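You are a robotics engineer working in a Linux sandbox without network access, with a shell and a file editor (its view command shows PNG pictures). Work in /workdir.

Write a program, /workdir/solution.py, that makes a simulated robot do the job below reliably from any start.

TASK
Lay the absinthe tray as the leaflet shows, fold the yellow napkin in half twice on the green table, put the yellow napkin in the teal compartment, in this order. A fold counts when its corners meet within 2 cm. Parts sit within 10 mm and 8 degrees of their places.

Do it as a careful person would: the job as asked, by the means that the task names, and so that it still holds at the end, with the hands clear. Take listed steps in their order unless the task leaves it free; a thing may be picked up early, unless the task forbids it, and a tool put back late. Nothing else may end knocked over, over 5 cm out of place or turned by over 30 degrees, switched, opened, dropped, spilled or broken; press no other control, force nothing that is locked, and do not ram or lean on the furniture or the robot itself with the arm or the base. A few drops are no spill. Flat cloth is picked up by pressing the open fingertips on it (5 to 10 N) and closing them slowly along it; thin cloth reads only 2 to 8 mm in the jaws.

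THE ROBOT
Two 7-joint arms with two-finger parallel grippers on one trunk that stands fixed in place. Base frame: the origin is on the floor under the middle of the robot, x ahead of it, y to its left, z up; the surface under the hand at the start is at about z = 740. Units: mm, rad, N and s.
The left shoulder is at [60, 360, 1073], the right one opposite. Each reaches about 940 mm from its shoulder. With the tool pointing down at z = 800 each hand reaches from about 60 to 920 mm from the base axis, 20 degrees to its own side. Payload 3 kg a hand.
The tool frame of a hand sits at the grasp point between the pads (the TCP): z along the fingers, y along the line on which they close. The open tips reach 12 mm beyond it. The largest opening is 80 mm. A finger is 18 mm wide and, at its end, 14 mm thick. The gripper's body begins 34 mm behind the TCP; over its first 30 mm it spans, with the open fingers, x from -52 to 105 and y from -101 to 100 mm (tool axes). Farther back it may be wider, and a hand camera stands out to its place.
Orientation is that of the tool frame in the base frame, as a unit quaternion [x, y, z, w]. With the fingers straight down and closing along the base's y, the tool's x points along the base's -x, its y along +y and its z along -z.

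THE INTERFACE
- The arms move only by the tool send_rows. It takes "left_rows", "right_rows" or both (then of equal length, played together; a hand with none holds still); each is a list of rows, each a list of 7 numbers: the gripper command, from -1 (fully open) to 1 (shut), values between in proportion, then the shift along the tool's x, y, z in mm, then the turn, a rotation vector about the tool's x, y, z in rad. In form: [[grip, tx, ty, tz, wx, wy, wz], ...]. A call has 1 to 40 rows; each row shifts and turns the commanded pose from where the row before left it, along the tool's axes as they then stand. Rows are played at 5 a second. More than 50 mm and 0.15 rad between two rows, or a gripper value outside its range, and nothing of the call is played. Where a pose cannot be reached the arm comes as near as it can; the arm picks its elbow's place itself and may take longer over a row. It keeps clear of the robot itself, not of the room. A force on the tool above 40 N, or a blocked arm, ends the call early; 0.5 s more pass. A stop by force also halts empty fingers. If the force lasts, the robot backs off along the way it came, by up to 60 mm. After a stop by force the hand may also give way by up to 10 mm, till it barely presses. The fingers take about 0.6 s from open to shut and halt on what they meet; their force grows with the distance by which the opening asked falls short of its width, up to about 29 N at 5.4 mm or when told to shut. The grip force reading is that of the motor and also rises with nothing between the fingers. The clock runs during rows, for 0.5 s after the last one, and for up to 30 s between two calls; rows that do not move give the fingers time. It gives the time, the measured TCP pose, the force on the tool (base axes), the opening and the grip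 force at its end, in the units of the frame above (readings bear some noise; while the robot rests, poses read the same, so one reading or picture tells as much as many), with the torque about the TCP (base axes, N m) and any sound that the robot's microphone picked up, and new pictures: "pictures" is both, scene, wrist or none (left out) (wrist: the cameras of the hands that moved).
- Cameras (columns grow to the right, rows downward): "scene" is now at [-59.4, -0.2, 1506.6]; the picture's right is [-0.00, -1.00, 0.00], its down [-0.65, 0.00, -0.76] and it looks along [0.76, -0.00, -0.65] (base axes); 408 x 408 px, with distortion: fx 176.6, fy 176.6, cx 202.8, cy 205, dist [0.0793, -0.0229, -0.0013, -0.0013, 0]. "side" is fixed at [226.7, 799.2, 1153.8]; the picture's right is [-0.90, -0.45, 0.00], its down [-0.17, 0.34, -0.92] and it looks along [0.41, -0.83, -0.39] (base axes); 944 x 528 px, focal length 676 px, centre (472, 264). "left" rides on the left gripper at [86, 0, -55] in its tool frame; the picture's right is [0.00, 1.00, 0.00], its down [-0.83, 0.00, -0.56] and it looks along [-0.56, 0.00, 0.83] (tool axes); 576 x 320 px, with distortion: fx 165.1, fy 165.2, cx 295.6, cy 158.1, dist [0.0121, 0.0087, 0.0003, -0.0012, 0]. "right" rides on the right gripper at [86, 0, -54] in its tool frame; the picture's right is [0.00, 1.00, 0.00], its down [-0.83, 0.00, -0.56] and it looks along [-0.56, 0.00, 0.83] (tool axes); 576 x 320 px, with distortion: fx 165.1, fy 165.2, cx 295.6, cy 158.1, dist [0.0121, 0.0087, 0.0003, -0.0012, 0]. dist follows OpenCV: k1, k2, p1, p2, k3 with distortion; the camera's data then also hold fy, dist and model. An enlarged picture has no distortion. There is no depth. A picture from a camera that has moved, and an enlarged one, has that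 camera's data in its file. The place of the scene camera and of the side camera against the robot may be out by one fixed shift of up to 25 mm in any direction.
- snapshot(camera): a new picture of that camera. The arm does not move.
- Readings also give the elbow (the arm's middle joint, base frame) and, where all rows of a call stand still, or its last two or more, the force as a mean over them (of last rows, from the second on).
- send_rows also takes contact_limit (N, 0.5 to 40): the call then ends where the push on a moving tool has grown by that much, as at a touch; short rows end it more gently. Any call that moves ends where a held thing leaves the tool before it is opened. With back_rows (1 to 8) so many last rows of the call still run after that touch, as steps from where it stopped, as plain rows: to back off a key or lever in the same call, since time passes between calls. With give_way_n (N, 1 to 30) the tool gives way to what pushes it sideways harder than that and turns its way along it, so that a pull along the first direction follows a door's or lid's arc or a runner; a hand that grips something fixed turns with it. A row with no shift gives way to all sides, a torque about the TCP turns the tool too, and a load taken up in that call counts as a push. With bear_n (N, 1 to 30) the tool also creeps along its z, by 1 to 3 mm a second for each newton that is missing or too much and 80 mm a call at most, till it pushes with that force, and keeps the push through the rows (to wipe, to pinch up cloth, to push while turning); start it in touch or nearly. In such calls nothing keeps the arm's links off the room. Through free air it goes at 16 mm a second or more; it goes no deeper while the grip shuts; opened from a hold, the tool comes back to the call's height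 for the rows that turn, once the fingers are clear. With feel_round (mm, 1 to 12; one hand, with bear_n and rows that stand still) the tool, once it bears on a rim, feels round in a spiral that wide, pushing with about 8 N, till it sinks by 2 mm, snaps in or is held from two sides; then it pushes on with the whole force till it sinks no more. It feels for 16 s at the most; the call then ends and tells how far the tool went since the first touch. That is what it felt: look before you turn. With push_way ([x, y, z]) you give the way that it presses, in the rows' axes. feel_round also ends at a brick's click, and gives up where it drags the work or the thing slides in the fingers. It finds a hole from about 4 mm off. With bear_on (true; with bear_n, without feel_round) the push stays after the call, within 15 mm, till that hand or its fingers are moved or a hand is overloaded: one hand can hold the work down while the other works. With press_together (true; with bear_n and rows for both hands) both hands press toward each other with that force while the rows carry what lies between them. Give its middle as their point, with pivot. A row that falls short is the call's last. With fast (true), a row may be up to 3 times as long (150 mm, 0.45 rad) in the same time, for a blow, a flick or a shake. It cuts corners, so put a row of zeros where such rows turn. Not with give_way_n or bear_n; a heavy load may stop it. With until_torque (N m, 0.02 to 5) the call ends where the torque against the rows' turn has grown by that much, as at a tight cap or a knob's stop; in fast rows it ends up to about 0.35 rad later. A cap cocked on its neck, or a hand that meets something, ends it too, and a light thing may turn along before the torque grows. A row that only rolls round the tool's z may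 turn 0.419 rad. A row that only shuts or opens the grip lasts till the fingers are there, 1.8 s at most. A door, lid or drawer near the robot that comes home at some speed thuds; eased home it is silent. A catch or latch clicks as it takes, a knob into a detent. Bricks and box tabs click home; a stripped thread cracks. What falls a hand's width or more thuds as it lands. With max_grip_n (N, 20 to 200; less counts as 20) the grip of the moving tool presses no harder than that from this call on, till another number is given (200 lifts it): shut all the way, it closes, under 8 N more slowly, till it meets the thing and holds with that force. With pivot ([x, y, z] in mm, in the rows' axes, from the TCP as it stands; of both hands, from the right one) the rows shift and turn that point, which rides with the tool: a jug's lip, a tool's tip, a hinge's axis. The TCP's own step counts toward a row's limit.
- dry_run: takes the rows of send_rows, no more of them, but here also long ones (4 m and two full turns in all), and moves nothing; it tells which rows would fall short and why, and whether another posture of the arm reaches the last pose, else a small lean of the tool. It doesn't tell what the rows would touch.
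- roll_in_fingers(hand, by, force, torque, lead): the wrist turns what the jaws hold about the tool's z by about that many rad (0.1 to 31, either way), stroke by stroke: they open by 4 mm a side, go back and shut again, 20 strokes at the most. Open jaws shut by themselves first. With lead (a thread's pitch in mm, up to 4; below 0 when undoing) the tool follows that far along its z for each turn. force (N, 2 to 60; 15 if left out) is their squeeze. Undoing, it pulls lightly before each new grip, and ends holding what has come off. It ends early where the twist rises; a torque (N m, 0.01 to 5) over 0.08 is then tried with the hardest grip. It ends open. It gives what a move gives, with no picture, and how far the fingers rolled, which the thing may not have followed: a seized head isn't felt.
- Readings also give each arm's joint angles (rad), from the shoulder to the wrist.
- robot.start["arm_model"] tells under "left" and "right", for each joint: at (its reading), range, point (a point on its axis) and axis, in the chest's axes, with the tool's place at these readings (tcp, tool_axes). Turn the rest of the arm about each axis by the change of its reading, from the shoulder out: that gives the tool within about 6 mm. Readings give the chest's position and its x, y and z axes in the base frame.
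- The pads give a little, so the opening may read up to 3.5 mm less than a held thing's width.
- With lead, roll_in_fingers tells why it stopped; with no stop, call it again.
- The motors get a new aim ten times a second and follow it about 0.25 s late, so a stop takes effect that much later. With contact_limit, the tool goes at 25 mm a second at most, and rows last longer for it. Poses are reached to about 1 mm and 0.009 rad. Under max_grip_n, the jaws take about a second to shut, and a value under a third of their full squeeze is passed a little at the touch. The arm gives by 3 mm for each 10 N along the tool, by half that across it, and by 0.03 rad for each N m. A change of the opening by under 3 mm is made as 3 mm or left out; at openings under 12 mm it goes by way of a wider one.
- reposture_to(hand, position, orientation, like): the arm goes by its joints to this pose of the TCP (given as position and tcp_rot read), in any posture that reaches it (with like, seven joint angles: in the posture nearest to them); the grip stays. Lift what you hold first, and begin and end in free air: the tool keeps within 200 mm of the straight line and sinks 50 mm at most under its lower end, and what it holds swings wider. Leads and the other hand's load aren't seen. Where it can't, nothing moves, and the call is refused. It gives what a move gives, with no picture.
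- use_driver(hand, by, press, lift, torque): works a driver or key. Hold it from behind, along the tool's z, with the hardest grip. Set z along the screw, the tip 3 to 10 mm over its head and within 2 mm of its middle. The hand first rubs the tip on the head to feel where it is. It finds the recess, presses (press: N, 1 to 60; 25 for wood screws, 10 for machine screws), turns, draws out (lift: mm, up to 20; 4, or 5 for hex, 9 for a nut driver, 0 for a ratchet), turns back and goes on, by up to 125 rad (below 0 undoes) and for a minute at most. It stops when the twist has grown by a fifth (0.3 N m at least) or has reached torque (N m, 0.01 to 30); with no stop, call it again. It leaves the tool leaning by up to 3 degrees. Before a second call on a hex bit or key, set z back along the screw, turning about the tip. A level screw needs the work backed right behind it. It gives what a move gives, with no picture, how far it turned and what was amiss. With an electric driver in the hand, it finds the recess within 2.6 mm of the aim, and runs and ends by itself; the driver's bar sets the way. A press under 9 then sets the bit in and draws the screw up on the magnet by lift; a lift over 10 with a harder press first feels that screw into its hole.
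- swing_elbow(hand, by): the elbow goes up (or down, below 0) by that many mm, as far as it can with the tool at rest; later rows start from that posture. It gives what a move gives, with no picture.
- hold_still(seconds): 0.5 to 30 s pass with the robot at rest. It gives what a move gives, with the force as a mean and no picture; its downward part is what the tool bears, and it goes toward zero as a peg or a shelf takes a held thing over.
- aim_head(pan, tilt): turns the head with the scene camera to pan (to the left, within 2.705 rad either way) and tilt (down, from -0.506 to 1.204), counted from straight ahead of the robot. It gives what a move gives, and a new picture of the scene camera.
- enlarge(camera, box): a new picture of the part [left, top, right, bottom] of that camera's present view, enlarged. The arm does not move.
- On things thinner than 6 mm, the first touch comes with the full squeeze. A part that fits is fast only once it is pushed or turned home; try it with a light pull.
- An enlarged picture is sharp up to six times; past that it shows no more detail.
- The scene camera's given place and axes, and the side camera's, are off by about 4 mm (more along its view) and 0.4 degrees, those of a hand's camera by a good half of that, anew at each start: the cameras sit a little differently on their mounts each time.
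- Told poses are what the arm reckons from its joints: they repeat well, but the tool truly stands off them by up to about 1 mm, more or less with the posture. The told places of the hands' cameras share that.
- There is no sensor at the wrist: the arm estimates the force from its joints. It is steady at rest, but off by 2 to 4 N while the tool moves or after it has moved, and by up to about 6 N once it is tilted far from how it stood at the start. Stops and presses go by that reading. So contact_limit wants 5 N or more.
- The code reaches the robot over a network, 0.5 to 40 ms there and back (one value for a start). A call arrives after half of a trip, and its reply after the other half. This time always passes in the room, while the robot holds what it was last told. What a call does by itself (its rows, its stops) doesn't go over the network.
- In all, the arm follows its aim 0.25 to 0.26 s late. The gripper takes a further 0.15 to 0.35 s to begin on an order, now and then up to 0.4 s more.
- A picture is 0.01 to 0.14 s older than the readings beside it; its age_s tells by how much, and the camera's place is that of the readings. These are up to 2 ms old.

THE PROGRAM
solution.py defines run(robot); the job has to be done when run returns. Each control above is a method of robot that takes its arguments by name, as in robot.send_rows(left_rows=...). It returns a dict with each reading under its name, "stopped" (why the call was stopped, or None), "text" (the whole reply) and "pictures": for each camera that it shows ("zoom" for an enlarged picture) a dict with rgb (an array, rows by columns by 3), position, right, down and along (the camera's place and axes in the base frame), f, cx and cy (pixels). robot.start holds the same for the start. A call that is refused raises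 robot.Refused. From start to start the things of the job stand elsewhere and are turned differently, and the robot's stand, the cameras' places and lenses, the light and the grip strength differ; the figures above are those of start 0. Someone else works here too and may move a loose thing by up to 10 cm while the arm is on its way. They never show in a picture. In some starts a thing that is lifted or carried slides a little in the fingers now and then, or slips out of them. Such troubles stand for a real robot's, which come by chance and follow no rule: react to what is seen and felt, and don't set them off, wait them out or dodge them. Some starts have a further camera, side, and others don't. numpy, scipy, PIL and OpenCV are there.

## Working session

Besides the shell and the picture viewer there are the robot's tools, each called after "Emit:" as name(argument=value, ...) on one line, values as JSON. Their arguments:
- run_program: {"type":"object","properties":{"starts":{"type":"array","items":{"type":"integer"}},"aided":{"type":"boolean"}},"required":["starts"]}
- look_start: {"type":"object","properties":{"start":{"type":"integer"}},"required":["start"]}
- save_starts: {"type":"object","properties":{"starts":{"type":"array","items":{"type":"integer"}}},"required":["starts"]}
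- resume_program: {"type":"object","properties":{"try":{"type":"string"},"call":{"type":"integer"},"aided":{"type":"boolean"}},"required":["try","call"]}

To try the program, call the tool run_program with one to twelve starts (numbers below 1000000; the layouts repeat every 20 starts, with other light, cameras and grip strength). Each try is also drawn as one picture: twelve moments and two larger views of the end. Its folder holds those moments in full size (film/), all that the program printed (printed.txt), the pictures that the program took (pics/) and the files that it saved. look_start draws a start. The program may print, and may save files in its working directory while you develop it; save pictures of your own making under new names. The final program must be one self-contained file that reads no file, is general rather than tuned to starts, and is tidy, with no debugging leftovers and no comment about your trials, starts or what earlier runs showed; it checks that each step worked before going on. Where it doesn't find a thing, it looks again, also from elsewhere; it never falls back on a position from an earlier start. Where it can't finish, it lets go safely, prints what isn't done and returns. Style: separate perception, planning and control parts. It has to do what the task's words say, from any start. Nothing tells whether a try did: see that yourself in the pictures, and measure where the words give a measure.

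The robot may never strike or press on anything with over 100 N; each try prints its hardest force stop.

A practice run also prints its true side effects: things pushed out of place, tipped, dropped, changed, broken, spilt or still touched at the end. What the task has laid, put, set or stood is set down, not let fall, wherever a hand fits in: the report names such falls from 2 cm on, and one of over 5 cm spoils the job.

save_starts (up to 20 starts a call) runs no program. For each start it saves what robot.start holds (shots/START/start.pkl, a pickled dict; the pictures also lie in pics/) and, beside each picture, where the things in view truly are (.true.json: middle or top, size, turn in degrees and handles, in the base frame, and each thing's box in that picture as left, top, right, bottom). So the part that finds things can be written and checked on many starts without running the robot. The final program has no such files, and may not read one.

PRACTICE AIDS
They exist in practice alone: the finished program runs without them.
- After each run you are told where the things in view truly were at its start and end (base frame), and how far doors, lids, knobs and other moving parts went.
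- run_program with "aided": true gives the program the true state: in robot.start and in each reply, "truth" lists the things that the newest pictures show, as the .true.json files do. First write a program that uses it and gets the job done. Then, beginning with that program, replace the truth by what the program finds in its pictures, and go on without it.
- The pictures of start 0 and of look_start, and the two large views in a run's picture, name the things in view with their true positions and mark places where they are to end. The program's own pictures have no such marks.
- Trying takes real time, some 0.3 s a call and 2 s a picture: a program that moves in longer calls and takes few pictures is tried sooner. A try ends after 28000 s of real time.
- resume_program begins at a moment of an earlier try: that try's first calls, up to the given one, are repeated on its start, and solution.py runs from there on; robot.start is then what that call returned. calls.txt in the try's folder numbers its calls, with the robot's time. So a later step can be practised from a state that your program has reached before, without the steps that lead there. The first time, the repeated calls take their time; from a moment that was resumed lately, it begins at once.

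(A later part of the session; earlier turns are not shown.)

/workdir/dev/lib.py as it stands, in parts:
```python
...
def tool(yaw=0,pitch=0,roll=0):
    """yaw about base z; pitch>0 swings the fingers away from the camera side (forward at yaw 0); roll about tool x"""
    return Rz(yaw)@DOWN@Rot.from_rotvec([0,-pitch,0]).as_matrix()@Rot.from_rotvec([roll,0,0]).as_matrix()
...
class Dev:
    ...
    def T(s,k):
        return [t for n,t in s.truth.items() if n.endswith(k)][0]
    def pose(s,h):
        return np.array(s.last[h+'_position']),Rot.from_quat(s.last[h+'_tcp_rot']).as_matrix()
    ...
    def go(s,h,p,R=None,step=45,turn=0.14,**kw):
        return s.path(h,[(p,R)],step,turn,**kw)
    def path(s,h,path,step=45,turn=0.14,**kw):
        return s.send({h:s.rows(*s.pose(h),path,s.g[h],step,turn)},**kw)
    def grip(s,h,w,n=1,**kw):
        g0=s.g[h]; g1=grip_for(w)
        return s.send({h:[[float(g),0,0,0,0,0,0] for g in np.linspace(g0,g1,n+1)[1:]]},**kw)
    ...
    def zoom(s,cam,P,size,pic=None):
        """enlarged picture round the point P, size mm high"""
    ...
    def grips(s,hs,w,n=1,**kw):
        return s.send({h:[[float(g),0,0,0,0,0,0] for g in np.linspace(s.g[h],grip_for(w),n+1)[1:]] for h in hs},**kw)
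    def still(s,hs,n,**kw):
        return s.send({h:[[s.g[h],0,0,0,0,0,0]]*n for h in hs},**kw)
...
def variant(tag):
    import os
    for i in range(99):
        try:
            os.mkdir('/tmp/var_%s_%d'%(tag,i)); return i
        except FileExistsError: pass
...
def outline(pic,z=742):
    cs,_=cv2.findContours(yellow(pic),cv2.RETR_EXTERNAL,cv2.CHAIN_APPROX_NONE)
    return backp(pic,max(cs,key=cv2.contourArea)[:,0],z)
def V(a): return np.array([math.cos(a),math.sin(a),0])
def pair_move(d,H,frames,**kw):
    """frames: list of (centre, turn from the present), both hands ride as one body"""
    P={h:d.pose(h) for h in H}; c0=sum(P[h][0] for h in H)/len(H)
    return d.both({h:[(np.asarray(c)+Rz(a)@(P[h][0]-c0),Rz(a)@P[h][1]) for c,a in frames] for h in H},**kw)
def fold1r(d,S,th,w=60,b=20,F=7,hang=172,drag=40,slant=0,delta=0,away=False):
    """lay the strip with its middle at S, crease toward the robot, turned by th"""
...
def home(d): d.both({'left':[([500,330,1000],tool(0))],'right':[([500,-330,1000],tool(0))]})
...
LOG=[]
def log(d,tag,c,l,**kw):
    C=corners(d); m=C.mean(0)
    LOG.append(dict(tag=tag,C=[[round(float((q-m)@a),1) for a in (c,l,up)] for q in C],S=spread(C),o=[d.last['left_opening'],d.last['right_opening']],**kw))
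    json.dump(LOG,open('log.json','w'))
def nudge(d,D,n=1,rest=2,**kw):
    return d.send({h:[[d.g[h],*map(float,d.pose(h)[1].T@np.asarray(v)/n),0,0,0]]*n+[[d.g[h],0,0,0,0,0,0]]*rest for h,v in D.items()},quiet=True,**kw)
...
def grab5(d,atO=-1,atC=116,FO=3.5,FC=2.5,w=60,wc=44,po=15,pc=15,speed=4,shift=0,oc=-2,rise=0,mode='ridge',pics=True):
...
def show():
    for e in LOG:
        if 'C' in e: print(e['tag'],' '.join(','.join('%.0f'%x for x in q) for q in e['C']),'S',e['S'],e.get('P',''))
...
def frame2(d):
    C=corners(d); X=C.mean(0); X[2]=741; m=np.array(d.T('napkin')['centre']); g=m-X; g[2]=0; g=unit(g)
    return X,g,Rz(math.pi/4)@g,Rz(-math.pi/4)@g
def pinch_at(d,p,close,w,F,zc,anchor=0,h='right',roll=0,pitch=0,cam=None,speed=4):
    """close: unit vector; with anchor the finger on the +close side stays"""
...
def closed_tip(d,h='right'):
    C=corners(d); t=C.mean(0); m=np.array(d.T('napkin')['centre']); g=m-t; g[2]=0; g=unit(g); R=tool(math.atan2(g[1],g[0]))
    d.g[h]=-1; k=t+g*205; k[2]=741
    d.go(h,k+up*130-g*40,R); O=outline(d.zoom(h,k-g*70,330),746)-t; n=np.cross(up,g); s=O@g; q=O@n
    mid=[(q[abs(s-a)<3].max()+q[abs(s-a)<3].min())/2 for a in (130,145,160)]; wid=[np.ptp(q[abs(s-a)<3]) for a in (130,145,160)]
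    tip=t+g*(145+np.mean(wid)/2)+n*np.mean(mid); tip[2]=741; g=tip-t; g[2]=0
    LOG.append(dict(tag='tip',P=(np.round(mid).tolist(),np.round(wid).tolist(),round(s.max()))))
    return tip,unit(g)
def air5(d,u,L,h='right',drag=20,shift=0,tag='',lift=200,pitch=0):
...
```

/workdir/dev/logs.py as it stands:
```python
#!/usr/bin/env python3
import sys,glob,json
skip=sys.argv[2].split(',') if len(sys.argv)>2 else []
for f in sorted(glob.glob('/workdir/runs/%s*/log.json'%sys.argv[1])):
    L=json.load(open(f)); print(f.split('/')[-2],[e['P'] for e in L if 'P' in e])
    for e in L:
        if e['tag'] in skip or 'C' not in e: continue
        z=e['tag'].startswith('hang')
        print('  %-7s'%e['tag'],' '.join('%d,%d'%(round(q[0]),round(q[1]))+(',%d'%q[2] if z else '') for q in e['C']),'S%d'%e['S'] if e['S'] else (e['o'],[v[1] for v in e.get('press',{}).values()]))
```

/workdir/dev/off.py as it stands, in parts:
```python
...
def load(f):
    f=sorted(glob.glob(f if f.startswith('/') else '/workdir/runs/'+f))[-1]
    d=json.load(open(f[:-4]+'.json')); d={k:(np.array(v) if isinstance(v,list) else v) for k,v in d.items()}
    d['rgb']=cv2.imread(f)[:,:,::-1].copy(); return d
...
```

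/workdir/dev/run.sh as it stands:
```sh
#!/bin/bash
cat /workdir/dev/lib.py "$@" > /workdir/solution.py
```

View /tmp/m.png

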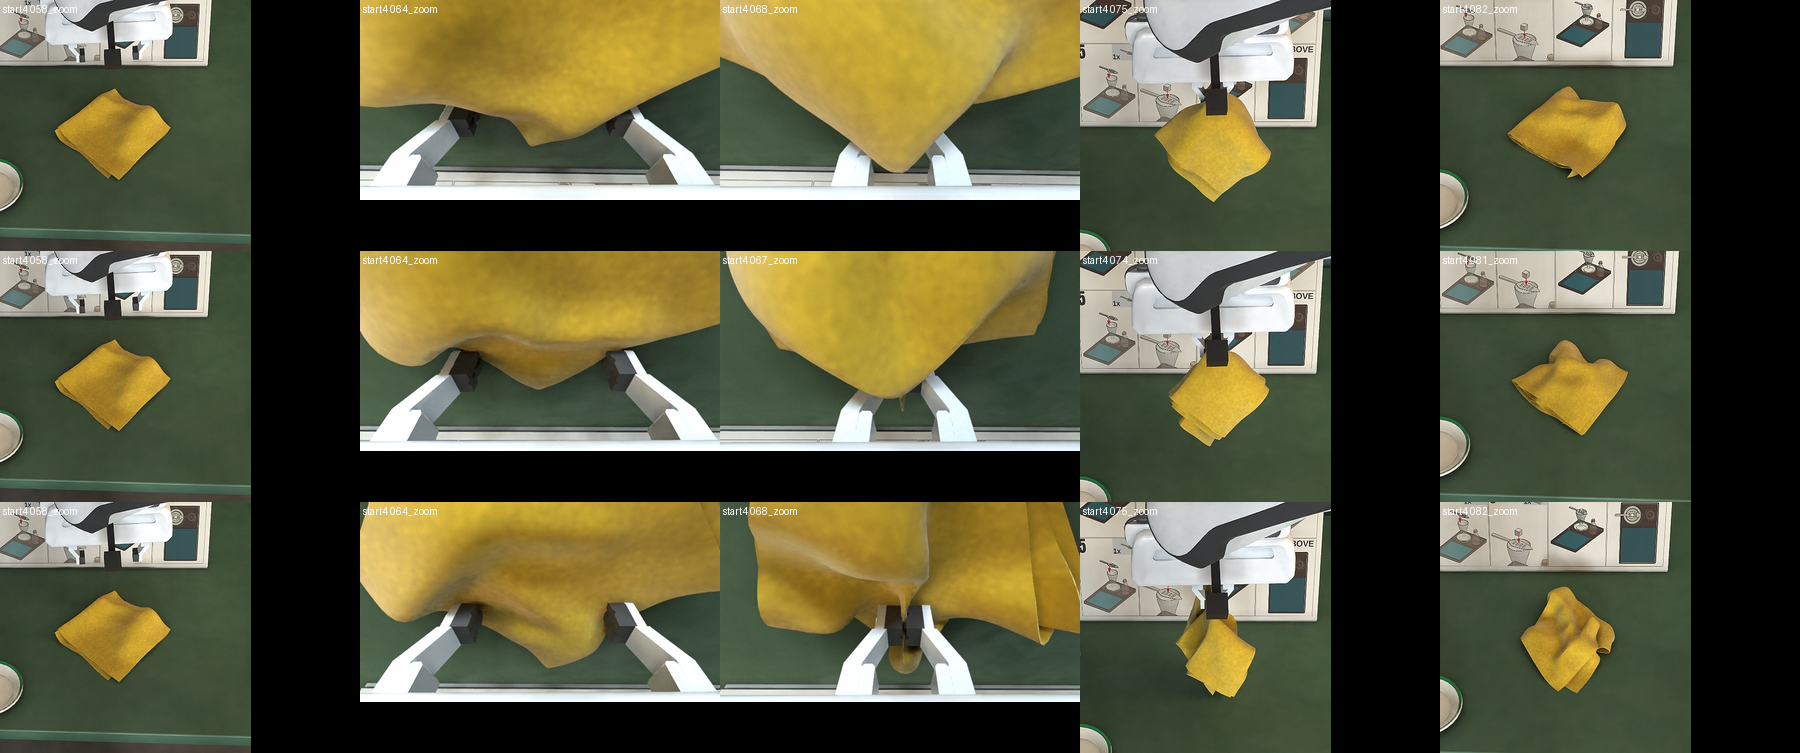

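```bash
cd /workdir; cat >> dev/lib.py <<'E'
LAYS=dict(A=[(-115,160),(-50,135),(10,92),(95,8)],
 B=[(-115,140),(-70,118),(-60,110),(-10,110),(95,8)],
 C=[(-115,140),(-85,118),(-60,100),(0,100),(95,8)],
 D=[(-115,140),(-105,118),(-10,50),(50,8),(95,8)],
 E=[(-115,160),(-5,125),(10,105),(95,8)],
 F=[(-115,140),(-45,118),(-35,110),(15,108),(95,8)])
def lay5(d,ho,hc,c,l,names,free=True):
    H=('left','right'); m=sum(d.pose(h)[0] for h in H)/2; m[2]=755.5; u=c; a=115
    for k,nm in enumerate(names):
        pair_move(d,H,[(m+up*175-u*a/2,0),(m+up*175-u*a,0)] if k==0 else [(m+up*100,0),(m+up*175-u*60,0),(m+up*175-u*a,0)],step=15 if k==0 else 25); d.still(H,2)
        if k==0:
            g0=np.linalg.norm(d.pose(ho)[0]-d.pose(hc)[0])
            nudge(d,{ho:-l*12,hc:l*12},12,rest=0,contact_limit=5); d.still(H,3)
            log(d,'hang',c,l,P=(round(np.linalg.norm(d.pose(ho)[0]-d.pose(hc)[0])-g0,1),))
            LOG[-1]['P']+=(round(d.pose(ho)[0][2]-np.array(d.T('napkin')['own_corners'])[:,2].mean()),)
        pair_move(d,H,[(m+up*z+u*x,0) for x,z in LAYS[nm]],step=15,quiet=True)
        log(d,'lay'+nm,c,l)
    m=sum(d.pose(h)[0] for h in H)/2
    d.grips(H,30,2); pair_move(d,H,[(m+up*60,0)],quiet=True); home(d); log(d,'free',c,l); d.zoom('scene',m-c*75-up*12,230)
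E
cat > dev/e30.py <<'E'
def run(robot):
    d=Dev(robot); d.zoom('scene',[650,-150,740],700); H=('left','right')
    v=variant('e30'); P=dict(rise=25,wc=46,FC=3,atC=128,atO=3,FO=7,oc=-1)
    front=d.T('table')['top'][0]-350; y=d.T('napkin')['centre'][1]*0
    fold1r(d,[front+165,y],math.radians(-45),away=True,delta=[0,-3,-6][v%3]); home(d)
    log(d,'f1',V(math.pi/4),V(-math.pi/4),P=v)
    N='ABCDEF'; k=v//2%6
    lay5(d,*grab5(d,pics=False,**P),N[k:]+N[:k])
    dist,F=[(30,4),(40,8)][v%2]
    tip,g=closed_tip(d); n=np.cross(up,g); log(d,'start',g,n)
    P=pinch_at(d,tip-g*dist,n,80,F,753,cam=-g)
    log(d,'clamp',g,n,P=P); air5(d,g,205-dist)
E
dev/run.sh dev/e30.py
cat > dev/stat.py <<'E'
#!/usr/bin/env python3
import sys,glob,json,numpy as np
from collections import defaultdict
G=defaultdict(list)
for r in sys.argv[1].split(','):
  for f in sorted(glob.glob('/workdir/runs/%s*/log.json'%r)):
    for e in json.load(open(f)):
        if 'C' in e and e['S']: G[e['tag']].append((np.array(e['C'])[:,:2],e['S']))
for k in sorted(G):
    ok=[c for c,s in G[k] if s<45 or k=='f1']
    if not ok: continue
    print('%-7s'%k,' '.join('%d,%d'%tuple(np.round(q)) for q in np.median(ok,0)),'sd %.1f'%np.std(ok,0).mean(),'S',sorted(round(s) for c,s in G[k]))
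E
chmod +x dev/stat.py
```

```text
(no output)
```

Emit:
run_program(starts=[4,24,44,64,84,104,19,39,59,10,1,3], aided=true)

```text
start 4: the program ran to its end; ended at 167 s after 84 calls; force stops 0; side effects: none; picture: runs/045_start4/film.png
truly, at the start (base frame, mm): walnut serving tray middle [656.0, -367.0, 751.0], turned -104.0 degrees; corked water carafe middle [804.0, 340.0, 794.0], turned -155.0 degrees; green-rimmed saucer middle [481.0, 226.0, 749.0], turned 16.0 degrees; absinthe glass middle [694.0, 286.0, 803.0], turned -21.0 degrees; slotted spoon middle [551.0, 387.0, 760.0], turned 178.0 degrees; sugar cube middle [593.0, 309.0, 748.0], turned 170.0 degrees; yellow napkin middle [616.0, 4.0, 740.0], its own corners [[453.0, 154.0, 741.0], [466.0, -148.0, 741.0], [770.0, -140.0, 741.0], [756.0, 162.0, 741.0]], 100% lying open; green table top [770.0, 0.0, 740.0], turned -90.0 degrees; teal compartment top [592.0, -351.0, 746.0], turned -104.0 degrees; spoon rest middle [570.0, 386.0, 749.0], turned -92.0 degrees; leaflet middle [883.0, 65.0, 873.0], turned -88.0 degrees
truly, at the end (base frame, mm): walnut serving tray middle [656.0, -367.0, 751.0], turned -104.0 degrees; corked water carafe middle [804.0, 340.0, 794.0], turned -155.0 degrees; green-rimmed saucer middle [481.0, 226.0, 749.0], turned 16.0 degrees; absinthe glass middle [694.0, 286.0, 803.0], turned -21.0 degrees; slotted spoon middle [551.0, 387.0, 760.0], turned 178.0 degrees; sugar cube middle [593.0, 309.0, 748.0], turned 170.0 degrees; yellow napkin middle [630.0, 33.0, 756.0], its own corners [[570.0, 94.0, 741.0], [535.0, -11.0, 741.0], [573.0, -22.0, 741.0], [570.0, 40.0, 741.0]], 22% lying open; green table top [770.0, 0.0, 740.0], turned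 -90.0 degrees; teal compartment top [592.0, -351.0, 746.0], turned -104.0 degrees; spoon rest middle [570.0, 386.0, 749.0], turned -92.0 degrees

start 24: the program ran to its end; ended at 166 s after 85 calls; force stops 1, the hardest at 40 N; side effects: none; picture: runs/045_start24/film.png
truly, at the start (base frame, mm): walnut serving tray middle [656.0, -367.0, 751.0], turned -104.0 degrees; corked water carafe middle [804.0, 340.0, 794.0], turned -155.0 degrees; green-rimmed saucer middle [481.0, 226.0, 749.0], turned 16.0 degrees; absinthe glass middle [694.0, 286.0, 803.0], turned -21.0 degrees; slotted spoon middle [551.0, 387.0, 760.0], turned 178.0 degrees; sugar cube middle [593.0, 308.0, 748.0], turned 170.0 degrees; yellow napkin middle [616.0, 4.0, 740.0], its own corners [[453.0, 154.0, 741.0], [466.0, -148.0, 741.0], [770.0, -141.0, 741.0], [756.0, 162.0, 741.0]], 100% lying open; green table top [770.0, 0.0, 740.0], turned -90.0 degrees; teal compartment top [591.0, -351.0, 746.0], turned -104.0 degrees; spoon rest middle [570.0, 386.0, 749.0], turned -92.0 degrees; leaflet middle [883.0, 65.0, 873.0], turned -88.0 degrees
truly, at the end (base frame, mm): walnut serving tray middle [656.0, -367.0, 751.0], turned -104.0 degrees; corked water carafe middle [804.0, 340.0, 794.0], turned -155.0 degrees; green-rimmed saucer middle [481.0, 226.0, 749.0], turned 16.0 degrees; absinthe glass middle [694.0, 286.0, 803.0], turned -21.0 degrees; slotted spoon middle [551.0, 387.0, 760.0], turned 178.0 degrees; sugar cube middle [593.0, 308.0, 748.0], turned 170.0 degrees; yellow napkin middle [647.0, 49.0, 758.0], its own corners [[572.0, 67.0, 741.0], [545.0, 25.0, 743.0], [554.0, 32.0, 741.0], [599.0, 35.0, 740.0]], 23% lying open; green table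 top [770.0, 0.0, 740.0], turned -90.0 degrees; teal compartment top [591.0, -351.0, 746.0], turned -104.0 degrees; spoon rest middle [570.0, 386.0, 749.0], turned -92.0 degrees
SHORT right [ 3. -3. -1.] []

start 44: the program ran to its end; ended at 174 s after 84 calls; force stops 0; side effects: none; picture: runs/045_start44/film.png
truly, at the start (base frame, mm): walnut serving tray middle [656.0, -367.0, 751.0], turned -104.0 degrees; corked water carafe middle [804.0, 340.0, 794.0], turned -155.0 degrees; green-rimmed saucer middle [481.0, 226.0, 749.0], turned 16.0 degrees; absinthe glass middle [694.0, 286.0, 803.0], turned -21.0 degrees; slotted spoon middle [551.0, 387.0, 760.0], turned 178.0 degrees; sugar cube middle [593.0, 308.0, 748.0], turned 170.0 degrees; yellow napkin middle [616.0, 4.0, 740.0], its own corners [[453.0, 154.0, 741.0], [466.0, -148.0, 741.0], [770.0, -141.0, 741.0], [756.0, 162.0, 741.0]], 100% lying open; green table top [770.0, 0.0, 740.0], turned -90.0 degrees; teal compartment top [591.0, -351.0, 746.0], turned -104.0 degrees; spoon rest middle [570.0, 386.0, 749.0], turned -92.0 degrees
truly, at the end (base frame, mm): walnut serving tray middle [656.0, -367.0, 751.0], turned -104.0 degrees; corked water carafe middle [804.0, 340.0, 794.0], turned -155.0 degrees; green-rimmed saucer middle [481.0, 226.0, 749.0], turned 16.0 degrees; absinthe glass middle [694.0, 286.0, 803.0], turned -21.0 degrees; slotted spoon middle [551.0, 387.0, 760.0], turned 178.0 degrees; sugar cube middle [593.0, 308.0, 748.0], turned 170.0 degrees; yellow napkin middle [620.0, 41.0, 753.0], its own corners [[536.0, 40.0, 741.0], [527.0, 31.0, 743.0], [527.0, 30.0, 742.0], [530.0, 25.0, 741.0]], 23% lying open; green table top [770.0, 0.0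, 740.0], turned -90.0 degrees; teal compartment top [591.0, -351.0, 746.0], turned -104.0 degrees; spoon rest middle [570.0, 386.0, 749.0], turned -92.0 degrees

start 64: the program ran to its end; ended at 163 s after 85 calls; force stops 1, the hardest at 40 N; side effects: none; picture: runs/045_start64/film.png
truly, at the start (base frame, mm): walnut serving tray middle [656.0, -367.0, 751.0], turned -104.0 degrees; corked water carafe middle [804.0, 340.0, 794.0], turned -155.0 degrees; green-rimmed saucer middle [481.0, 226.0, 749.0], turned 16.0 degrees; absinthe glass middle [694.0, 286.0, 803.0], turned -21.0 degrees; slotted spoon middle [551.0, 387.0, 760.0], turned 178.0 degrees; sugar cube middle [593.0, 308.0, 748.0], turned 170.0 degrees; yellow napkin middle [616.0, 4.0, 740.0], its own corners [[453.0, 154.0, 741.0], [466.0, -148.0, 741.0], [770.0, -141.0, 741.0], [756.0, 162.0, 741.0]], 100% lying open; green table top [770.0, 0.0, 740.0], turned -90.0 degrees; teal compartment top [591.0, -351.0, 746.0], turned -104.0 degrees; spoon rest middle [570.0, 386.0, 749.0], turned -92.0 degrees; leaflet middle [883.0, 65.0, 873.0], turned -88.0 degrees
truly, at the end (base frame, mm): walnut serving tray middle [656.0, -367.0, 751.0], turned -104.0 degrees; corked water carafe middle [804.0, 340.0, 794.0], turned -155.0 degrees; green-rimmed saucer middle [481.0, 226.0, 749.0], turned 16.0 degrees; absinthe glass middle [694.0, 286.0, 803.0], turned -21.0 degrees; slotted spoon middle [551.0, 387.0, 760.0], turned 178.0 degrees; sugar cube middle [593.0, 308.0, 748.0], turned 170.0 degrees; yellow napkin middle [638.0, 26.0, 762.0], its own corners [[563.0, 27.0, 741.0], [566.0, 13.0, 744.0], [563.0, 1.0, 741.0], [575.0, 6.0, 741.0]], 17% lying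 open; green table top [770.0, 0.0, 740.0], turned -90.0 degrees; teal compartment top [591.0, -351.0, 746.0], turned -104.0 degrees; spoon rest middle [570.0, 386.0, 749.0], turned -92.0 degrees

start 84: the program ran to its end; ended at 164 s after 84 calls; force stops 0; side effects: none; picture: runs/045_start84/film.png
truly, at the start (base frame, mm): walnut serving tray middle [656.0, -367.0, 751.0], turned -104.0 degrees; corked water carafe middle [804.0, 340.0, 794.0], turned -155.0 degrees; green-rimmed saucer middle [481.0, 226.0, 749.0], turned 16.0 degrees; absinthe glass middle [694.0, 286.0, 803.0], turned -21.0 degrees; slotted spoon middle [551.0, 387.0, 760.0], turned 178.0 degrees; sugar cube middle [593.0, 308.0, 748.0], turned 170.0 degrees; yellow napkin middle [616.0, 4.0, 740.0], its own corners [[453.0, 154.0, 741.0], [466.0, -148.0, 741.0], [770.0, -141.0, 741.0], [756.0, 162.0, 741.0]], 100% lying open; green table top [770.0, 0.0, 740.0], turned -90.0 degrees; teal compartment top [591.0, -351.0, 746.0], turned -104.0 degrees; spoon rest middle [570.0, 386.0, 749.0], turned -92.0 degrees; leaflet middle [883.0, 65.0, 873.0], turned -88.0 degrees
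truly, at the end (base frame, mm): walnut serving tray middle [656.0, -367.0, 751.0], turned -104.0 degrees; corked water carafe middle [804.0, 340.0, 794.0], turned -155.0 degrees; green-rimmed saucer middle [481.0, 226.0, 749.0], turned 16.0 degrees; absinthe glass middle [694.0, 286.0, 803.0], turned -21.0 degrees; slotted spoon middle [551.0, 387.0, 760.0], turned 178.0 degrees; sugar cube middle [593.0, 308.0, 748.0], turned 170.0 degrees; yellow napkin middle [636.0, 43.0, 758.0], its own corners [[559.0, 50.0, 741.0], [547.0, -14.0, 742.0], [553.0, 24.0, 741.0], [563.0, 38.0, 741.0]], 22% lying open; green table top [770.0, 0.0, 740.0], turned -90.0 degrees; teal compartment top [591.0, -351.0, 746.0], turned -104.0 degrees; spoon rest middle [570.0, 386.0, 749.0], turned -92.0 degrees

start 104: the program ran to its end; ended at 162 s after 86 calls; force stops 1, the hardest at 40 N; side effects: none; picture: runs/045_start104/film.png
truly, at the start (base frame, mm): walnut serving tray middle [656.0, -367.0, 751.0], turned -104.0 degrees; corked water carafe middle [804.0, 340.0, 794.0], turned -155.0 degrees; green-rimmed saucer middle [481.0, 226.0, 749.0], turned 16.0 degrees; absinthe glass middle [694.0, 286.0, 803.0], turned -21.0 degrees; slotted spoon middle [551.0, 387.0, 760.0], turned 178.0 degrees; sugar cube middle [593.0, 308.0, 748.0], turned 170.0 degrees; yellow napkin middle [616.0, 4.0, 740.0], its own corners [[453.0, 154.0, 741.0], [466.0, -148.0, 741.0], [770.0, -141.0, 741.0], [756.0, 162.0, 741.0]], 100% lying open; green table top [770.0, 0.0, 740.0], turned -90.0 degrees; teal compartment top [591.0, -351.0, 746.0], turned -104.0 degrees; leaflet middle [883.0, 65.0, 873.0], turned -88.0 degrees; spoon rest middle [570.0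, 386.0, 749.0], turned -92.0 degrees
truly, at the end (base frame, mm): walnut serving tray middle [656.0, -367.0, 751.0], turned -104.0 degrees; corked water carafe middle [804.0, 340.0, 794.0], turned -155.0 degrees; green-rimmed saucer middle [481.0, 226.0, 749.0], turned 16.0 degrees; absinthe glass middle [694.0, 286.0, 803.0], turned -21.0 degrees; slotted spoon middle [551.0, 387.0, 760.0], turned 178.0 degrees; sugar cube middle [593.0, 308.0, 748.0], turned 170.0 degrees; yellow napkin middle [628.0, 42.0, 754.0], its own corners [[567.0, 19.0, 741.0], [533.0, 30.0, 743.0], [539.0, 26.0, 743.0], [536.0, 33.0, 741.0]], 25% lying open; green table top [770.0, 0.0, 740.0], turned -90.0 degrees; teal compartment top [591.0, -351.0, 746.0], turned -104.0 degrees; spoon rest middle [570.0, 386.0, 749.0], turned -92.0 degrees

start 19: the program ran to its end; ended at 154 s after 86 calls; force stops 1, the hardest at 40 N; side effects: none; picture: runs/045_start19/film.png
truly, at the start (base frame, mm): walnut serving tray middle [637.0, -381.0, 751.0], turned -22.0 degrees; corked water carafe middle [810.0, 212.0, 794.0], turned 175.0 degrees; green-rimmed saucer middle [526.0, 243.0, 749.0], turned -25.0 degrees; absinthe glass middle [634.0, 485.0, 803.0], turned 75.0 degrees; slotted spoon middle [543.0, 376.0, 760.0], turned 177.0 degrees; sugar cube middle [776.0, 412.0, 748.0], turned 60.0 degrees; yellow napkin middle [616.0, 4.0, 740.0], its own corners [[453.0, 154.0, 741.0], [466.0, -148.0, 741.0], [770.0, -141.0, 741.0], [756.0, 162.0, 741.0]], 100% lying open; green table top [770.0, 0.0, 740.0], turned -90.0 degrees; teal compartment top [612.0, -442.0, 746.0], turned -22.0 degrees; spoon rest middle [562.0, 375.0, 749.0], turned -93.0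 degrees; leaflet middle [983.0, -56.0, 873.0], turned -81.0 degrees
truly, at the end (base frame, mm): walnut serving tray middle [637.0, -381.0, 751.0], turned -22.0 degrees; corked water carafe middle [810.0, 212.0, 794.0], turned 175.0 degrees; green-rimmed saucer middle [526.0, 243.0, 749.0], turned -25.0 degrees; absinthe glass middle [634.0, 485.0, 803.0], turned 75.0 degrees; slotted spoon middle [543.0, 376.0, 760.0], turned 177.0 degrees; sugar cube middle [776.0, 412.0, 748.0], turned 60.0 degrees; yellow napkin middle [625.0, 39.0, 752.0], its own corners [[538.0, 58.0, 741.0], [526.0, 21.0, 742.0], [531.0, 23.0, 741.0], [552.0, 25.0, 741.0]], 24% lying open; green table top [770.0, 0.0, 740.0], turned -90.0 degrees; teal compartment top [612.0, -442.0, 746.0], turned -22.0 degrees; spoon rest middle [562.0, 375.0, 749.0], turned -93.0 degrees

start 39: the program ran to its end; ended at 170 s after 85 calls; force stops 1, the hardest at 40 N; side effects: none; picture: runs/045_start39/film.png
truly, at the start (base frame, mm): walnut serving tray middle [637.0, -380.0, 751.0], turned -22.0 degrees; corked water carafe middle [810.0, 212.0, 794.0], turned 175.0 degrees; green-rimmed saucer middle [526.0, 243.0, 749.0], turned -25.0 degrees; absinthe glass middle [634.0, 485.0, 803.0], turned 75.0 degrees; slotted spoon middle [543.0, 376.0, 760.0], turned 177.0 degrees; sugar cube middle [776.0, 413.0, 748.0], turned 60.0 degrees; yellow napkin middle [616.0, 4.0, 740.0], its own corners [[453.0, 154.0, 741.0], [466.0, -148.0, 741.0], [770.0, -140.0, 741.0], [756.0, 162.0, 741.0]], 100% lying open; green table top [770.0, 0.0, 740.0], turned -90.0 degrees; teal compartment top [612.0, -442.0, 746.0], turned -22.0 degrees; spoon rest middle [562.0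, 375.0, 749.0], turned -93.0 degrees; leaflet middle [983.0, -55.0, 873.0], turned -81.0 degrees
truly, at the end (base frame, mm): walnut serving tray middle [637.0, -380.0, 751.0], turned -22.0 degrees; corked water carafe middle [810.0, 212.0, 794.0], turned 175.0 degrees; green-rimmed saucer middle [526.0, 243.0, 749.0], turned -25.0 degrees; absinthe glass middle [634.0, 485.0, 803.0], turned 75.0 degrees; slotted spoon middle [543.0, 376.0, 760.0], turned 177.0 degrees; sugar cube middle [776.0, 413.0, 748.0], turned 60.0 degrees; yellow napkin middle [626.0, 19.0, 755.0], its own corners [[571.0, 13.0, 741.0], [524.0, 25.0, 741.0], [524.0, 22.0, 741.0], [562.0, 0.0, 740.0]], 23% lying open; green table top [770.0, 0.0, 740.0], turned -90.0 degrees; teal compartment top [612.0, -442.0, 746.0], turned -22.0 degrees; spoon rest middle [562.0, 375.0, 749.0], turned -93.0 degrees

start 59: the program ran to its end; ended at 168 s after 87 calls; force stops 1, the hardest at 40 N; side effects: none; picture: runs/045_start59/film.png
truly, at the start (base frame, mm): walnut serving tray middle [637.0, -381.0, 751.0], turned -22.0 degrees; corked water carafe middle [810.0, 212.0, 794.0], turned 175.0 degrees; green-rimmed saucer middle [526.0, 243.0, 749.0], turned -25.0 degrees; absinthe glass middle [634.0, 485.0, 803.0], turned 75.0 degrees; slotted spoon middle [543.0, 376.0, 760.0], turned 177.0 degrees; sugar cube middle [776.0, 412.0, 748.0], turned 60.0 degrees; yellow napkin middle [616.0, 4.0, 740.0], its own corners [[453.0, 154.0, 741.0], [466.0, -148.0, 741.0], [770.0, -141.0, 741.0], [756.0, 162.0, 741.0]], 100% lying open; green table top [770.0, 0.0, 740.0], turned -90.0 degrees; teal compartment top [612.0, -442.0, 746.0], turned -22.0 degrees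; spoon rest middle [562.0, 375.0, 749.0], turned -93.0 degrees
truly, at the end (base frame, mm): walnut serving tray middle [637.0, -381.0, 751.0], turned -22.0 degrees; corked water carafe middle [810.0, 212.0, 794.0], turned 175.0 degrees; green-rimmed saucer middle [526.0, 243.0, 749.0], turned -25.0 degrees; absinthe glass middle [634.0, 485.0, 803.0], turned 75.0 degrees; slotted spoon middle [543.0, 376.0, 760.0], turned 177.0 degrees; sugar cube middle [776.0, 412.0, 748.0], turned 60.0 degrees; yellow napkin middle [635.0, 22.0, 756.0], its own corners [[573.0, 70.0, 741.0], [536.0, 3.0, 741.0], [567.0, -10.0, 741.0], [583.0, 23.0, 741.0]], 18% lying open; green table top [770.0, 0.0, 740.0], turned -90.0 degrees; teal compartment top [612.0, -442.0, 746.0], turned -22.0 degrees; spoon rest middle [562.0, 375.0, 749.0], turned -93.0 degrees
STOP stopped in row 14 (left hand): the held thing left the tool; the commanded pose is now the

start 10: the program crashed; ended at 136 s after 69 calls; force stops 2, the hardest at 41 N; side effects: wj abs carafe is still touched; picture: runs/045_start10/film.png
truly, at the start (base frame, mm): walnut serving tray middle [535.0, -536.0, 751.0], turned -81.0 degrees; corked water carafe middle [564.0, 114.0, 794.0], turned 178.0 degrees; green-rimmed saucer middle [383.0, 170.0, 749.0], turned -88.0 degrees; absinthe glass middle [759.0, 249.0, 803.0], turned 40.0 degrees; slotted spoon middle [479.0, 314.0, 760.0], turned -152.0 degrees; sugar cube middle [498.0, 101.0, 748.0], turned -33.0 degrees; yellow napkin middle [476.0, -106.0, 740.0], its own corners [[315.0, 47.0, 741.0], [324.0, -256.0, 741.0], [627.0, -253.0, 741.0], [619.0, 50.0, 741.0]], 100% lying open; green table top [620.0, -100.0, 740.0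], turned -90.0 degrees; teal compartment top [470.0, -546.0, 746.0], turned -81.0 degrees; leaflet middle [771.0, -124.0, 873.0], turned -88.0 degrees
truly, at the end (base frame, mm): walnut serving tray middle [535.0, -536.0, 751.0], turned -81.0 degrees; corked water carafe middle [565.0, 115.0, 794.0], turned 179.0 degrees; green-rimmed saucer middle [383.0, 170.0, 749.0], turned -88.0 degrees; absinthe glass middle [759.0, 249.0, 803.0], turned 40.0 degrees; slotted spoon middle [479.0, 314.0, 760.0], turned -152.0 degrees; sugar cube middle [498.0, 101.0, 748.0], turned -33.0 degrees; yellow napkin middle [462.0, 24.0, 743.0], its own corners [[356.0, 38.0, 741.0], [364.0, 18.0, 743.0], [364.0, 17.0, 742.0], [361.0, 26.0, 742.0]], 29% lying open; green table top [620.0, -100.0, 740.0], turned -90.0 degrees; teal compartment top [470.0, -546.0, 746.0], turned -81.0 degrees; spoon rest middle [496.0, 323.0, 749.0], turned -62.0 degrees; leaflet middle [771.0, -124.0, 873.0], turned -88.0 degrees
SHORT left [ 1. -0.  4.] []
SHORT left [ 1. -1.  4.] []
SHORT left [ 1. -0.  4.] []
STOP stopped in row 5 (right hand): the force on the tool passed its limit at 40 N (the reading
Traceback (most recent call last):
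  File "solution.py", line 526, in run
    P=pinch_at(d,tip-g*dist,n,80,F,753,cam=-g)
  File "solution.py", line 458, in pinch_at
    d.path(h,[(p+up*100,R),(p+up*26,R)],step=25); nudge(d,{h:-up*5}); P=press(d,{h:F},zc); d.zoom(h,p,130)
                                                                        ~~~~~^^^^^^^^^^^^
  File "solution.py", line 281, in press
    nudge(d,{h:-up*(F[h]/2-ex[h]) for h in F})
    ~~~~~^^^^^^^^^^^^^^^^^^^^^^^^^^^^^^^^^^^^^
  File "solution.py", line 276, in nudge
    return d.send({h:[[d.g[h],*map(float,d.pose(h)[1].T@np.asarray(v)/n),0,0,0]]*n+[[d.g[h],0,0,0,0,0,0]]*rest for h,v in D.items()},quiet=True,**kw)
           ~~~~~~^^^^^^^^^^^^^^^^^^^^^^^^^^^^^^^^^^^^^^^^^^^^^^^^^^^^^^^^^^^^^^^^^^^^^^^^^^^^^^^^^^^^^^^^^^^^^^^^^^^^^^^^^^^^^^^^^^^^^^^^^^^^^^^^^^^^
  File "solution.py", line 47, in send
    r=s.note(s.r.send_rows(**{h+'_rows':v[i:i+40] for h,v in rows.items()},**kw))
             ~~~~~~~~~~~~~^^^^^^^^^^^^^^^^^^^^^^^^^^^^^^^^^^^^^^^^^^^^^^^^^^^^^^
Refused: row 1 steps farther than a row can; nothing moved

start 1: the program ran to its end; ended at 154 s after 86 calls; force stops 1, the hardest at 40 N; side effects: none; picture: runs/045_start1/film.png
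truly, at the start (base frame, mm): walnut serving tray middle [505.0, -369.0, 751.0], turned -168.0 degrees; corked water carafe middle [699.0, 450.0, 794.0], turned -124.0 degrees; green-rimmed saucer middle [469.0, 252.0, 749.0], turned -116.0 degrees; absinthe glass middle [608.0, 263.0, 803.0], turned -152.0 degrees; slotted spoon middle [464.0, 412.0, 760.0], turned 166.0 degrees; sugar cube middle [714.0, 240.0, 748.0], turned 143.0 degrees; yellow napkin middle [516.0, 4.0, 740.0], its own corners [[353.0, 154.0, 741.0], [366.0, -148.0, 741.0], [670.0, -141.0, 741.0], [656.0, 162.0, 741.0]], 100% lying open; green table top [670.0, 0.0, 740.0], turned -90.0 degrees; teal compartment top [491.0, -305.0, 746.0], turned -168.0 degrees; spoon rest middle [482.0, 408.0, 749.0], turned -104.0 degrees; leaflet middle [811.0, -128.0, 873.0], turned -93.0 degrees
truly, at the end (base frame, mm): walnut serving tray middle [505.0, -369.0, 751.0], turned -168.0 degrees; corked water carafe middle [699.0, 450.0, 794.0], turned -124.0 degrees; green-rimmed saucer middle [469.0, 252.0, 749.0], turned -116.0 degrees; absinthe glass middle [608.0, 263.0, 803.0], turned -152.0 degrees; slotted spoon middle [464.0, 412.0, 760.0], turned 166.0 degrees; sugar cube middle [714.0, 240.0, 748.0], turned 143.0 degrees; yellow napkin middle [529.0, 47.0, 758.0], its own corners [[500.0, 100.0, 741.0], [426.0, 60.0, 741.0], [470.0, 36.0, 741.0], [498.0, 43.0, 744.0]], 19% lying open; green table top [670.0, 0.0, 740.0], turned -90.0 degrees; teal compartment top [491.0, -305.0, 746.0], turned -168.0 degrees; spoon rest middle [482.0, 408.0, 749.0], turned -104.0 degrees; leaflet middle [811.0, -128.0, 873.0], turned -93.0 degrees
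STOP stopped in row 13 (left hand): the held thing left the tool; the commanded pose is now the

start 3: the program ran to its end; ended at 165 s after 85 calls; force stops 1, the hardest at 40 N; side effects: none; picture: runs/045_start3/film.png
truly, at the start (base frame, mm): walnut serving tray middle [638.0, -368.0, 751.0], turned 100.0 degrees; corked water carafe middle [754.0, 332.0, 794.0], turned 29.0 degrees; green-rimmed saucer middle [451.0, 242.0, 749.0], turned -73.0 degrees; absinthe glass middle [671.0, 218.0, 803.0], turned 71.0 degrees; slotted spoon middle [580.0, 422.0, 760.0], turned -176.0 degrees; sugar cube middle [426.0, 374.0, 748.0], turned -91.0 degrees; yellow napkin middle [566.0, 4.0, 740.0], its own corners [[403.0, 154.0, 741.0], [416.0, -148.0, 741.0], [720.0, -141.0, 741.0], [706.0, 162.0, 741.0]], 100% lying open; green table top [720.0, 0.0, 740.0], turned -90.0 degrees; teal compartment top [703.0, -356.0, 746.0], turned 100.0 degrees; spoon rest middle [599.0, 424.0, 749.0], turned -86.0 degrees; leaflet middle [897.0, 8.0, 873.0], turned -84.0 degrees
truly, at the end (base frame, mm): walnut serving tray middle [638.0, -368.0, 751.0], turned 100.0 degrees; corked water carafe middle [754.0, 332.0, 794.0], turned 29.0 degrees; green-rimmed saucer middle [451.0, 242.0, 749.0], turned -73.0 degrees; absinthe glass middle [690.0, 224.0, 775.0], turned 26.0 degrees; slotted spoon middle [580.0, 422.0, 760.0], turned -176.0 degrees; sugar cube middle [426.0, 374.0, 748.0], turned -91.0 degrees; yellow napkin middle [588.0, 32.0, 750.0], its own corners [[491.0, 50.0, 741.0], [486.0, 22.0, 742.0], [491.0, 15.0, 741.0], [497.0, 25.0, 741.0]], 26% lying open; green table top [720.0, 0.0, 740.0], turned -90.0 degrees; teal compartment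 top [703.0, -356.0, 746.0], turned 100.0 degrees; spoon rest middle [599.0, 424.0, 749.0], turned -86.0 degrees
```

```bash
cd /workdir; dev/stat.py 045; dev/logs.py 045 layA,layB,layC,layD,layE,layF,clamp,shut | grep -v 'hang .*S[0-9]*x'
```

```text
air     1,15 -5,0 -4,-9 6,-6 sd 6.4 S [16, 26, 35, 36, 39, 48, 55, 65, 80, 84, 116]
clamp   -3,12 0,-8 1,-5 2,1 sd 3.6 S [11, 14, 15, 19, 19, 22, 23, 25, 27, 29, 42]
f1      154,-7 -148,2 -153,5 147,1 sd 2.5 S [305, 306, 306, 306, 307, 307, 307, 308, 308, 308, 308, 309]
free    6,-8 -6,2 -3,4 1,0 sd 3.3 S [9, 11, 14, 15, 15, 19, 22, 23, 23, 24, 25, 39]
hang    7,-6 -7,3 -4,5 5,-3 sd 4.2 S [14, 15, 16, 17, 17, 17, 18, 19, 19, 20, 20, 26, 33, 37, 41, 44, 44, 54, 54, 59, 61, 66, 114]
layA    7,-9 -5,3 -3,4 0,1 sd 2.8 S [9, 10, 12, 14, 14, 15, 20, 21, 22, 27, 34, 37]
layB    7,-9 -5,3 -3,5 0,0 sd 2.4 S [10, 14, 16, 16, 18, 18, 18, 20, 23, 23, 25, 25]
layC    6,-9 -5,4 -3,5 0,1 sd 2.3 S [10, 12, 14, 15, 17, 18, 21, 21, 22, 22, 23, 23]
layD    6,-7 -5,3 -3,5 1,1 sd 1.9 S [10, 12, 15, 15, 16, 16, 16, 17, 18, 19, 23, 23]
layE    10,-7 -10,2 -4,4 3,2 sd 3.7 S [13, 14, 14, 15, 17, 20, 23, 30, 32, 33, 33, 34]
layF    7,-9 -6,3 -3,5 1,1 sd 2.3 S [11, 14, 14, 14, 17, 18, 18, 20, 20, 22, 25, 27]
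start   0,11 -2,-6 1,-5 2,1 sd 3.4 S [9, 11, 14, 15, 15, 19, 22, 23, 23, 24, 25, 39]
045_start1 [2, [9.1, 146], [[-4.0, -4.0, 4.0], [175.0, 142.0, 97.0], 200], [[752.2, 4.3], 2.0], [-33.0, 22.0, -162.0]]
  f1      154,-5 -148,0 -154,3 148,3 S307
  hang    6,-4,0 -6,3,2 -3,3,-1 3,-3,0 S13
  free    5,0 -5,0 -3,0 3,0 S11
  start   4,3 -4,-3 -2,-2 2,2 S11
  hang    33,16,-5 -24,-4,6 -13,-6,3 5,-5,-4 S61
  air     33,36 -47,8 -7,-23 22,-20 S84
045_start10 [4, [10.3, 145], [[-4.0, -0.0, 2.0], [169.0, 140.0, 109.0], 207]]
  f1      154,-10 -145,-10 -151,-6 141,26 S304
  hang    9,-9,-3 -5,-1,7 -2,7,-1 -2,3,-3 S19
  free    5,-13 -2,7 -3,8 1,-1 S22
  start   -5,13 3,-7 3,-8 0,1 S22
045_start104 [6, [9.7, 145], [[3.0, 3.0, 3.0], [176.0, 146.0, 113.0], 213], [[752.3, 3.2], 4.1], [-63.0, 3.0, -140.0]]
  f1      154,-7 -148,1 -152,5 146,1 S306
  hang    5,-8,0 -8,2,1 -4,5,0 6,0,0 S16
  free    4,-8 -4,3 -1,4 1,1 S13
  start   -2,8 -1,-5 2,-4 1,0 S13
  hang    5,4,-23 -6,-3,10 -1,-3,10 2,2,1 S36
  air     23,-9 -11,4 -5,-1 -8,6 S35
045_start19 [9, [6.6, 145], [[-2.0, -1.0, -0.0], [183.0, 152.0, 116.0], 212], [[752.8, 7.8], 4.1], [-90.0, 3.0, -116.0]]
  f1      154,-6 -149,-1 -152,4 147,2 S307
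  hang    6,-9,-1 -8,2,2 -4,9,0 6,-2,-1 S19
  free    6,-11 -5,5 -4,9 2,-3 S22
  start   -4,12 0,-7 4,-9 -1,4 S22
  hang    12,28,-20 -8,-12,10 -6,-12,8 3,-2,0 S54
  air     1,26 -11,-11 -6,-9 15,-7 S38
045_start24 [10, [6.8, 146], [[-4.0, -1.0, 0.0], [149.0, 109.0, 74.0], 195], [[751.7, 3.0], 2.3], [-54.0, 12.0, -149.0]]
  f1      153,-7 -149,2 -153,3 149,2 S307
  hang    5,-7,0 -6,4,2 -4,6,-1 5,-3,0 S15
  free    12,-1 -11,-2 -6,1 5,3 S23
  start   9,8 -10,-5 -4,-4 6,1 S23
  hang    16,25,-10 -10,-8,-2 -5,-8,1 0,-9,12 S44
  air     9,26 -24,-11 -14,-6 30,-10 S55
045_start3 [3, [6.7, 146], [[-7.0, -9.0, -8.0], [174.0, 147.0, 113.0], 201], [[752.3, 6.4], 2.2], [-81.0, -6.0, -126.0]]
  f1      155,-7 -148,1 -152,8 145,-2 S306
  hang    9,-8,0 -10,1,3 -9,10,-2 10,-3,-1 S26
  free    20,-17 -10,1 -9,9 -1,6 S39
  start   1,26 -6,-8 0,-13 4,-5 S39
  hang    10,22,-15 -3,-4,7 -5,-11,4 -1,-6,4 S40
  air     0,22 -5,-6 0,-13 6,-3 S35
045_start39 [5, [9.3, 146], [[-8.0, -7.0, -4.0], [177.0, 147.0, 113.0], 209], [[751.6, 5.7], 4.5], [-68.0, 0.0, -133.0]]
  f1      155,-8 -148,2 -154,7 147,-1 S309
  hang    7,-6,0 -8,3,1 -5,4,0 6,-2,0 S17
  free    12,-12 -6,5 -5,7 -2,0 S25
  start   0,17 0,-8 2,-8 -1,-1 S25
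  hang    21,-8,-25 -10,11,15 -9,9,9 -2,-13,1 S54
  air     26,-2 -21,10 -21,7 17,-15 S48
045_start4 [8, [7.0, 146], [[-5.0, -9.0, -3.0], [178.0, 152.0, 109.0], 207], [[751.8, 3.2], 2.3], [-55.0, -4.0, -155.0]]
  f1      155,-9 -148,3 -153,8 146,-2 S308
  hang    6,-6,0 -8,4,0 -3,4,0 5,-2,0 S17
  free    5,-8 -5,3 -2,3 1,2 S15
  start   -1,9 -2,-6 1,-3 2,0 S15
  hang    27,56,-16 -16,-41,25 -18,-34,8 7,19,-18 S113
  air     17,67 -31,-33 5,-48 10,14 S116
045_start44 [7, [7.6, 146], [[1.0, 1.0, 2.0], [169.0, 135.0, 105.0], 205], [[752.7, 7.4], 2.9], [-85.0, 10.0, -114.0]]
  f1      154,-7 -150,2 -153,4 149,2 S307
  hang    6,-8,0 -7,6,0 -6,6,0 7,-4,0 S19
  free    4,1 -3,2 -1,3 0,-6 S9
  start   4,2 -2,-4 1,-3 -3,5 S9
  hang    8,2,-24 -4,6,17 -3,3,11 0,-11,-3 S43
  air     7,8 -3,0 -3,-1 -1,-6 S16
045_start59 [0, [8.2, 146], [[-5.0, -5.0, -1.0], [176.0, 146.0, 111.0], 210], [[752.0, 3.7], 8.8], [-59.0, -1.0, -157.0]]
  f1      154,-7 -149,2 -153,4 148,2 S306
  hang    7,-6,0 -7,5,0 -5,5,0 5,-4,0 S17
  free    8,-11 -6,7 -4,10 2,-5 S23
  start   -2,13 0,-9 4,-10 -2,5 S23
  hang    28,23,-13 -20,-14,11 -18,-17,10 9,8,-9 S66
  air     10,48 -29,-18 2,-32 18,1 S80
045_start64 [1, [5.7, 145], [[-3.0, -8.0, -10.0], [172.0, 150.0, 126.0], 199], [[752.1, 4.6], 2.3], [-54.0, -14.0, -144.0]]
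  f1      155,-6 -148,0 -153,7 146,-1 S307
  hang    8,-4,-1 -8,4,2 -7,7,-1 7,-7,0 S20
  free    10,-7 -7,1 -4,4 0,2 S19
  start   2,12 -4,-5 0,-6 2,-2 S19
  hang    7,11,-16 -5,4,13 -4,-7,0 3,-8,1 S33
  air     -3,15 -1,1 -4,-11 8,-6 S26
045_start84 [11, [8.4, 145], [[-3.0, -2.0, -1.0], [164.0, 131.0, 94.0], 208], [[752.8, 6.9], 3.2], [-57.0, 13.0, -146.0]]
  f1      155,-7 -148,2 -152,8 145,-3 S308
  hang    6,-6,-1 -8,2,1 -3,8,0 5,-3,0 S16
  free    6,-3 -9,-3 -3,3 5,2 S14
  start   3,6 -8,-3 -1,-4 6,2 S14
  hang    10,23,-7 -19,-27,7 0,-6,2 10,10,-2 S59
  air     8,24 -16,-36 -2,0 10,12 S65
```

```bash
cd /workdir; cat >> dev/lib.py <<'E'
def side_tip(d,sgn,h='right'):
    """sgn -1: crease-2 end (P), +1: crease-1 ends (Q)"""
    X,g,c,l=frame2(d); m=X+g*100; u=np.cross(up,g)*-sgn
    d.g[h]=-1; d.go(h,m+up*170+[40,0,0],tool(0)); O=outline(d.zoom(h,m,330),745)-m; n=np.cross(up,u); s=O@u; q=O@n; top=s.max()
    A=[top-a for a in (30,42,54)]
    mid=[(q[abs(s-a)<3].max()+q[abs(s-a)<3].min())/2 for a in A]; wid=[np.ptp(q[abs(s-a)<3]) for a in A]
    tip=m+u*(A[1]+np.mean(wid)/2)+n*np.mean(mid); tip[2]=741
    LOG.append(dict(tag='tip',P=(np.round(mid).tolist(),np.round(wid).tolist(),round(top))))
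    return tip,u
def air6(d,u,L,h='right',drag=30,shift=0,tag=''):
    n=np.cross(up,u); z=d.pose(h)[0]*[1,1,0]+up*755; e=z+u*shift
    d.path(h,[(z+up*30-u*3,None),(z+up*(L*.75)-u*L*.35,None),(z+up*(L+40)-u*L*.6,None)],step=15,quiet=True); d.still((h,),3); log(d,'hang'+tag,u,n)
    d.zoom('scene',d.pose(h)[0]-up*70,300)
    d.path(h,[(e+up*(L+10)-u*(L*.6+drag),None),(e+up*(L*.8)-u*(L*.55+drag),None),(e+up*L*.25-u*(L*.05+drag),None),(e+up*10-u*drag*.5,None),(e+up*3,None)],step=15,quiet=True)
    log(d,'down'+tag,u,n); d.grip(h,60,3); d.go(h,e+up*70); home(d); log(d,'air'+tag,u,n); d.zoom('scene',np.array(d.T('napkin')['centre']),230)
E
cat > dev/e31.py <<'E'
def run(robot):
    d=Dev(robot); v=variant('e31'); sgn=[-1,1][v%2]; dist=30
    tip,g=side_tip(d,sgn); n=np.cross(up,g); log(d,'start',g,n)
    P=pinch_at(d,tip-g*dist,n,80,3,753,cam=-g)
    log(d,'clamp',g,n,P=P); air6(d,g,205-dist); show()
E
dev/run.sh dev/e31.py
```

```text
(no output)
```

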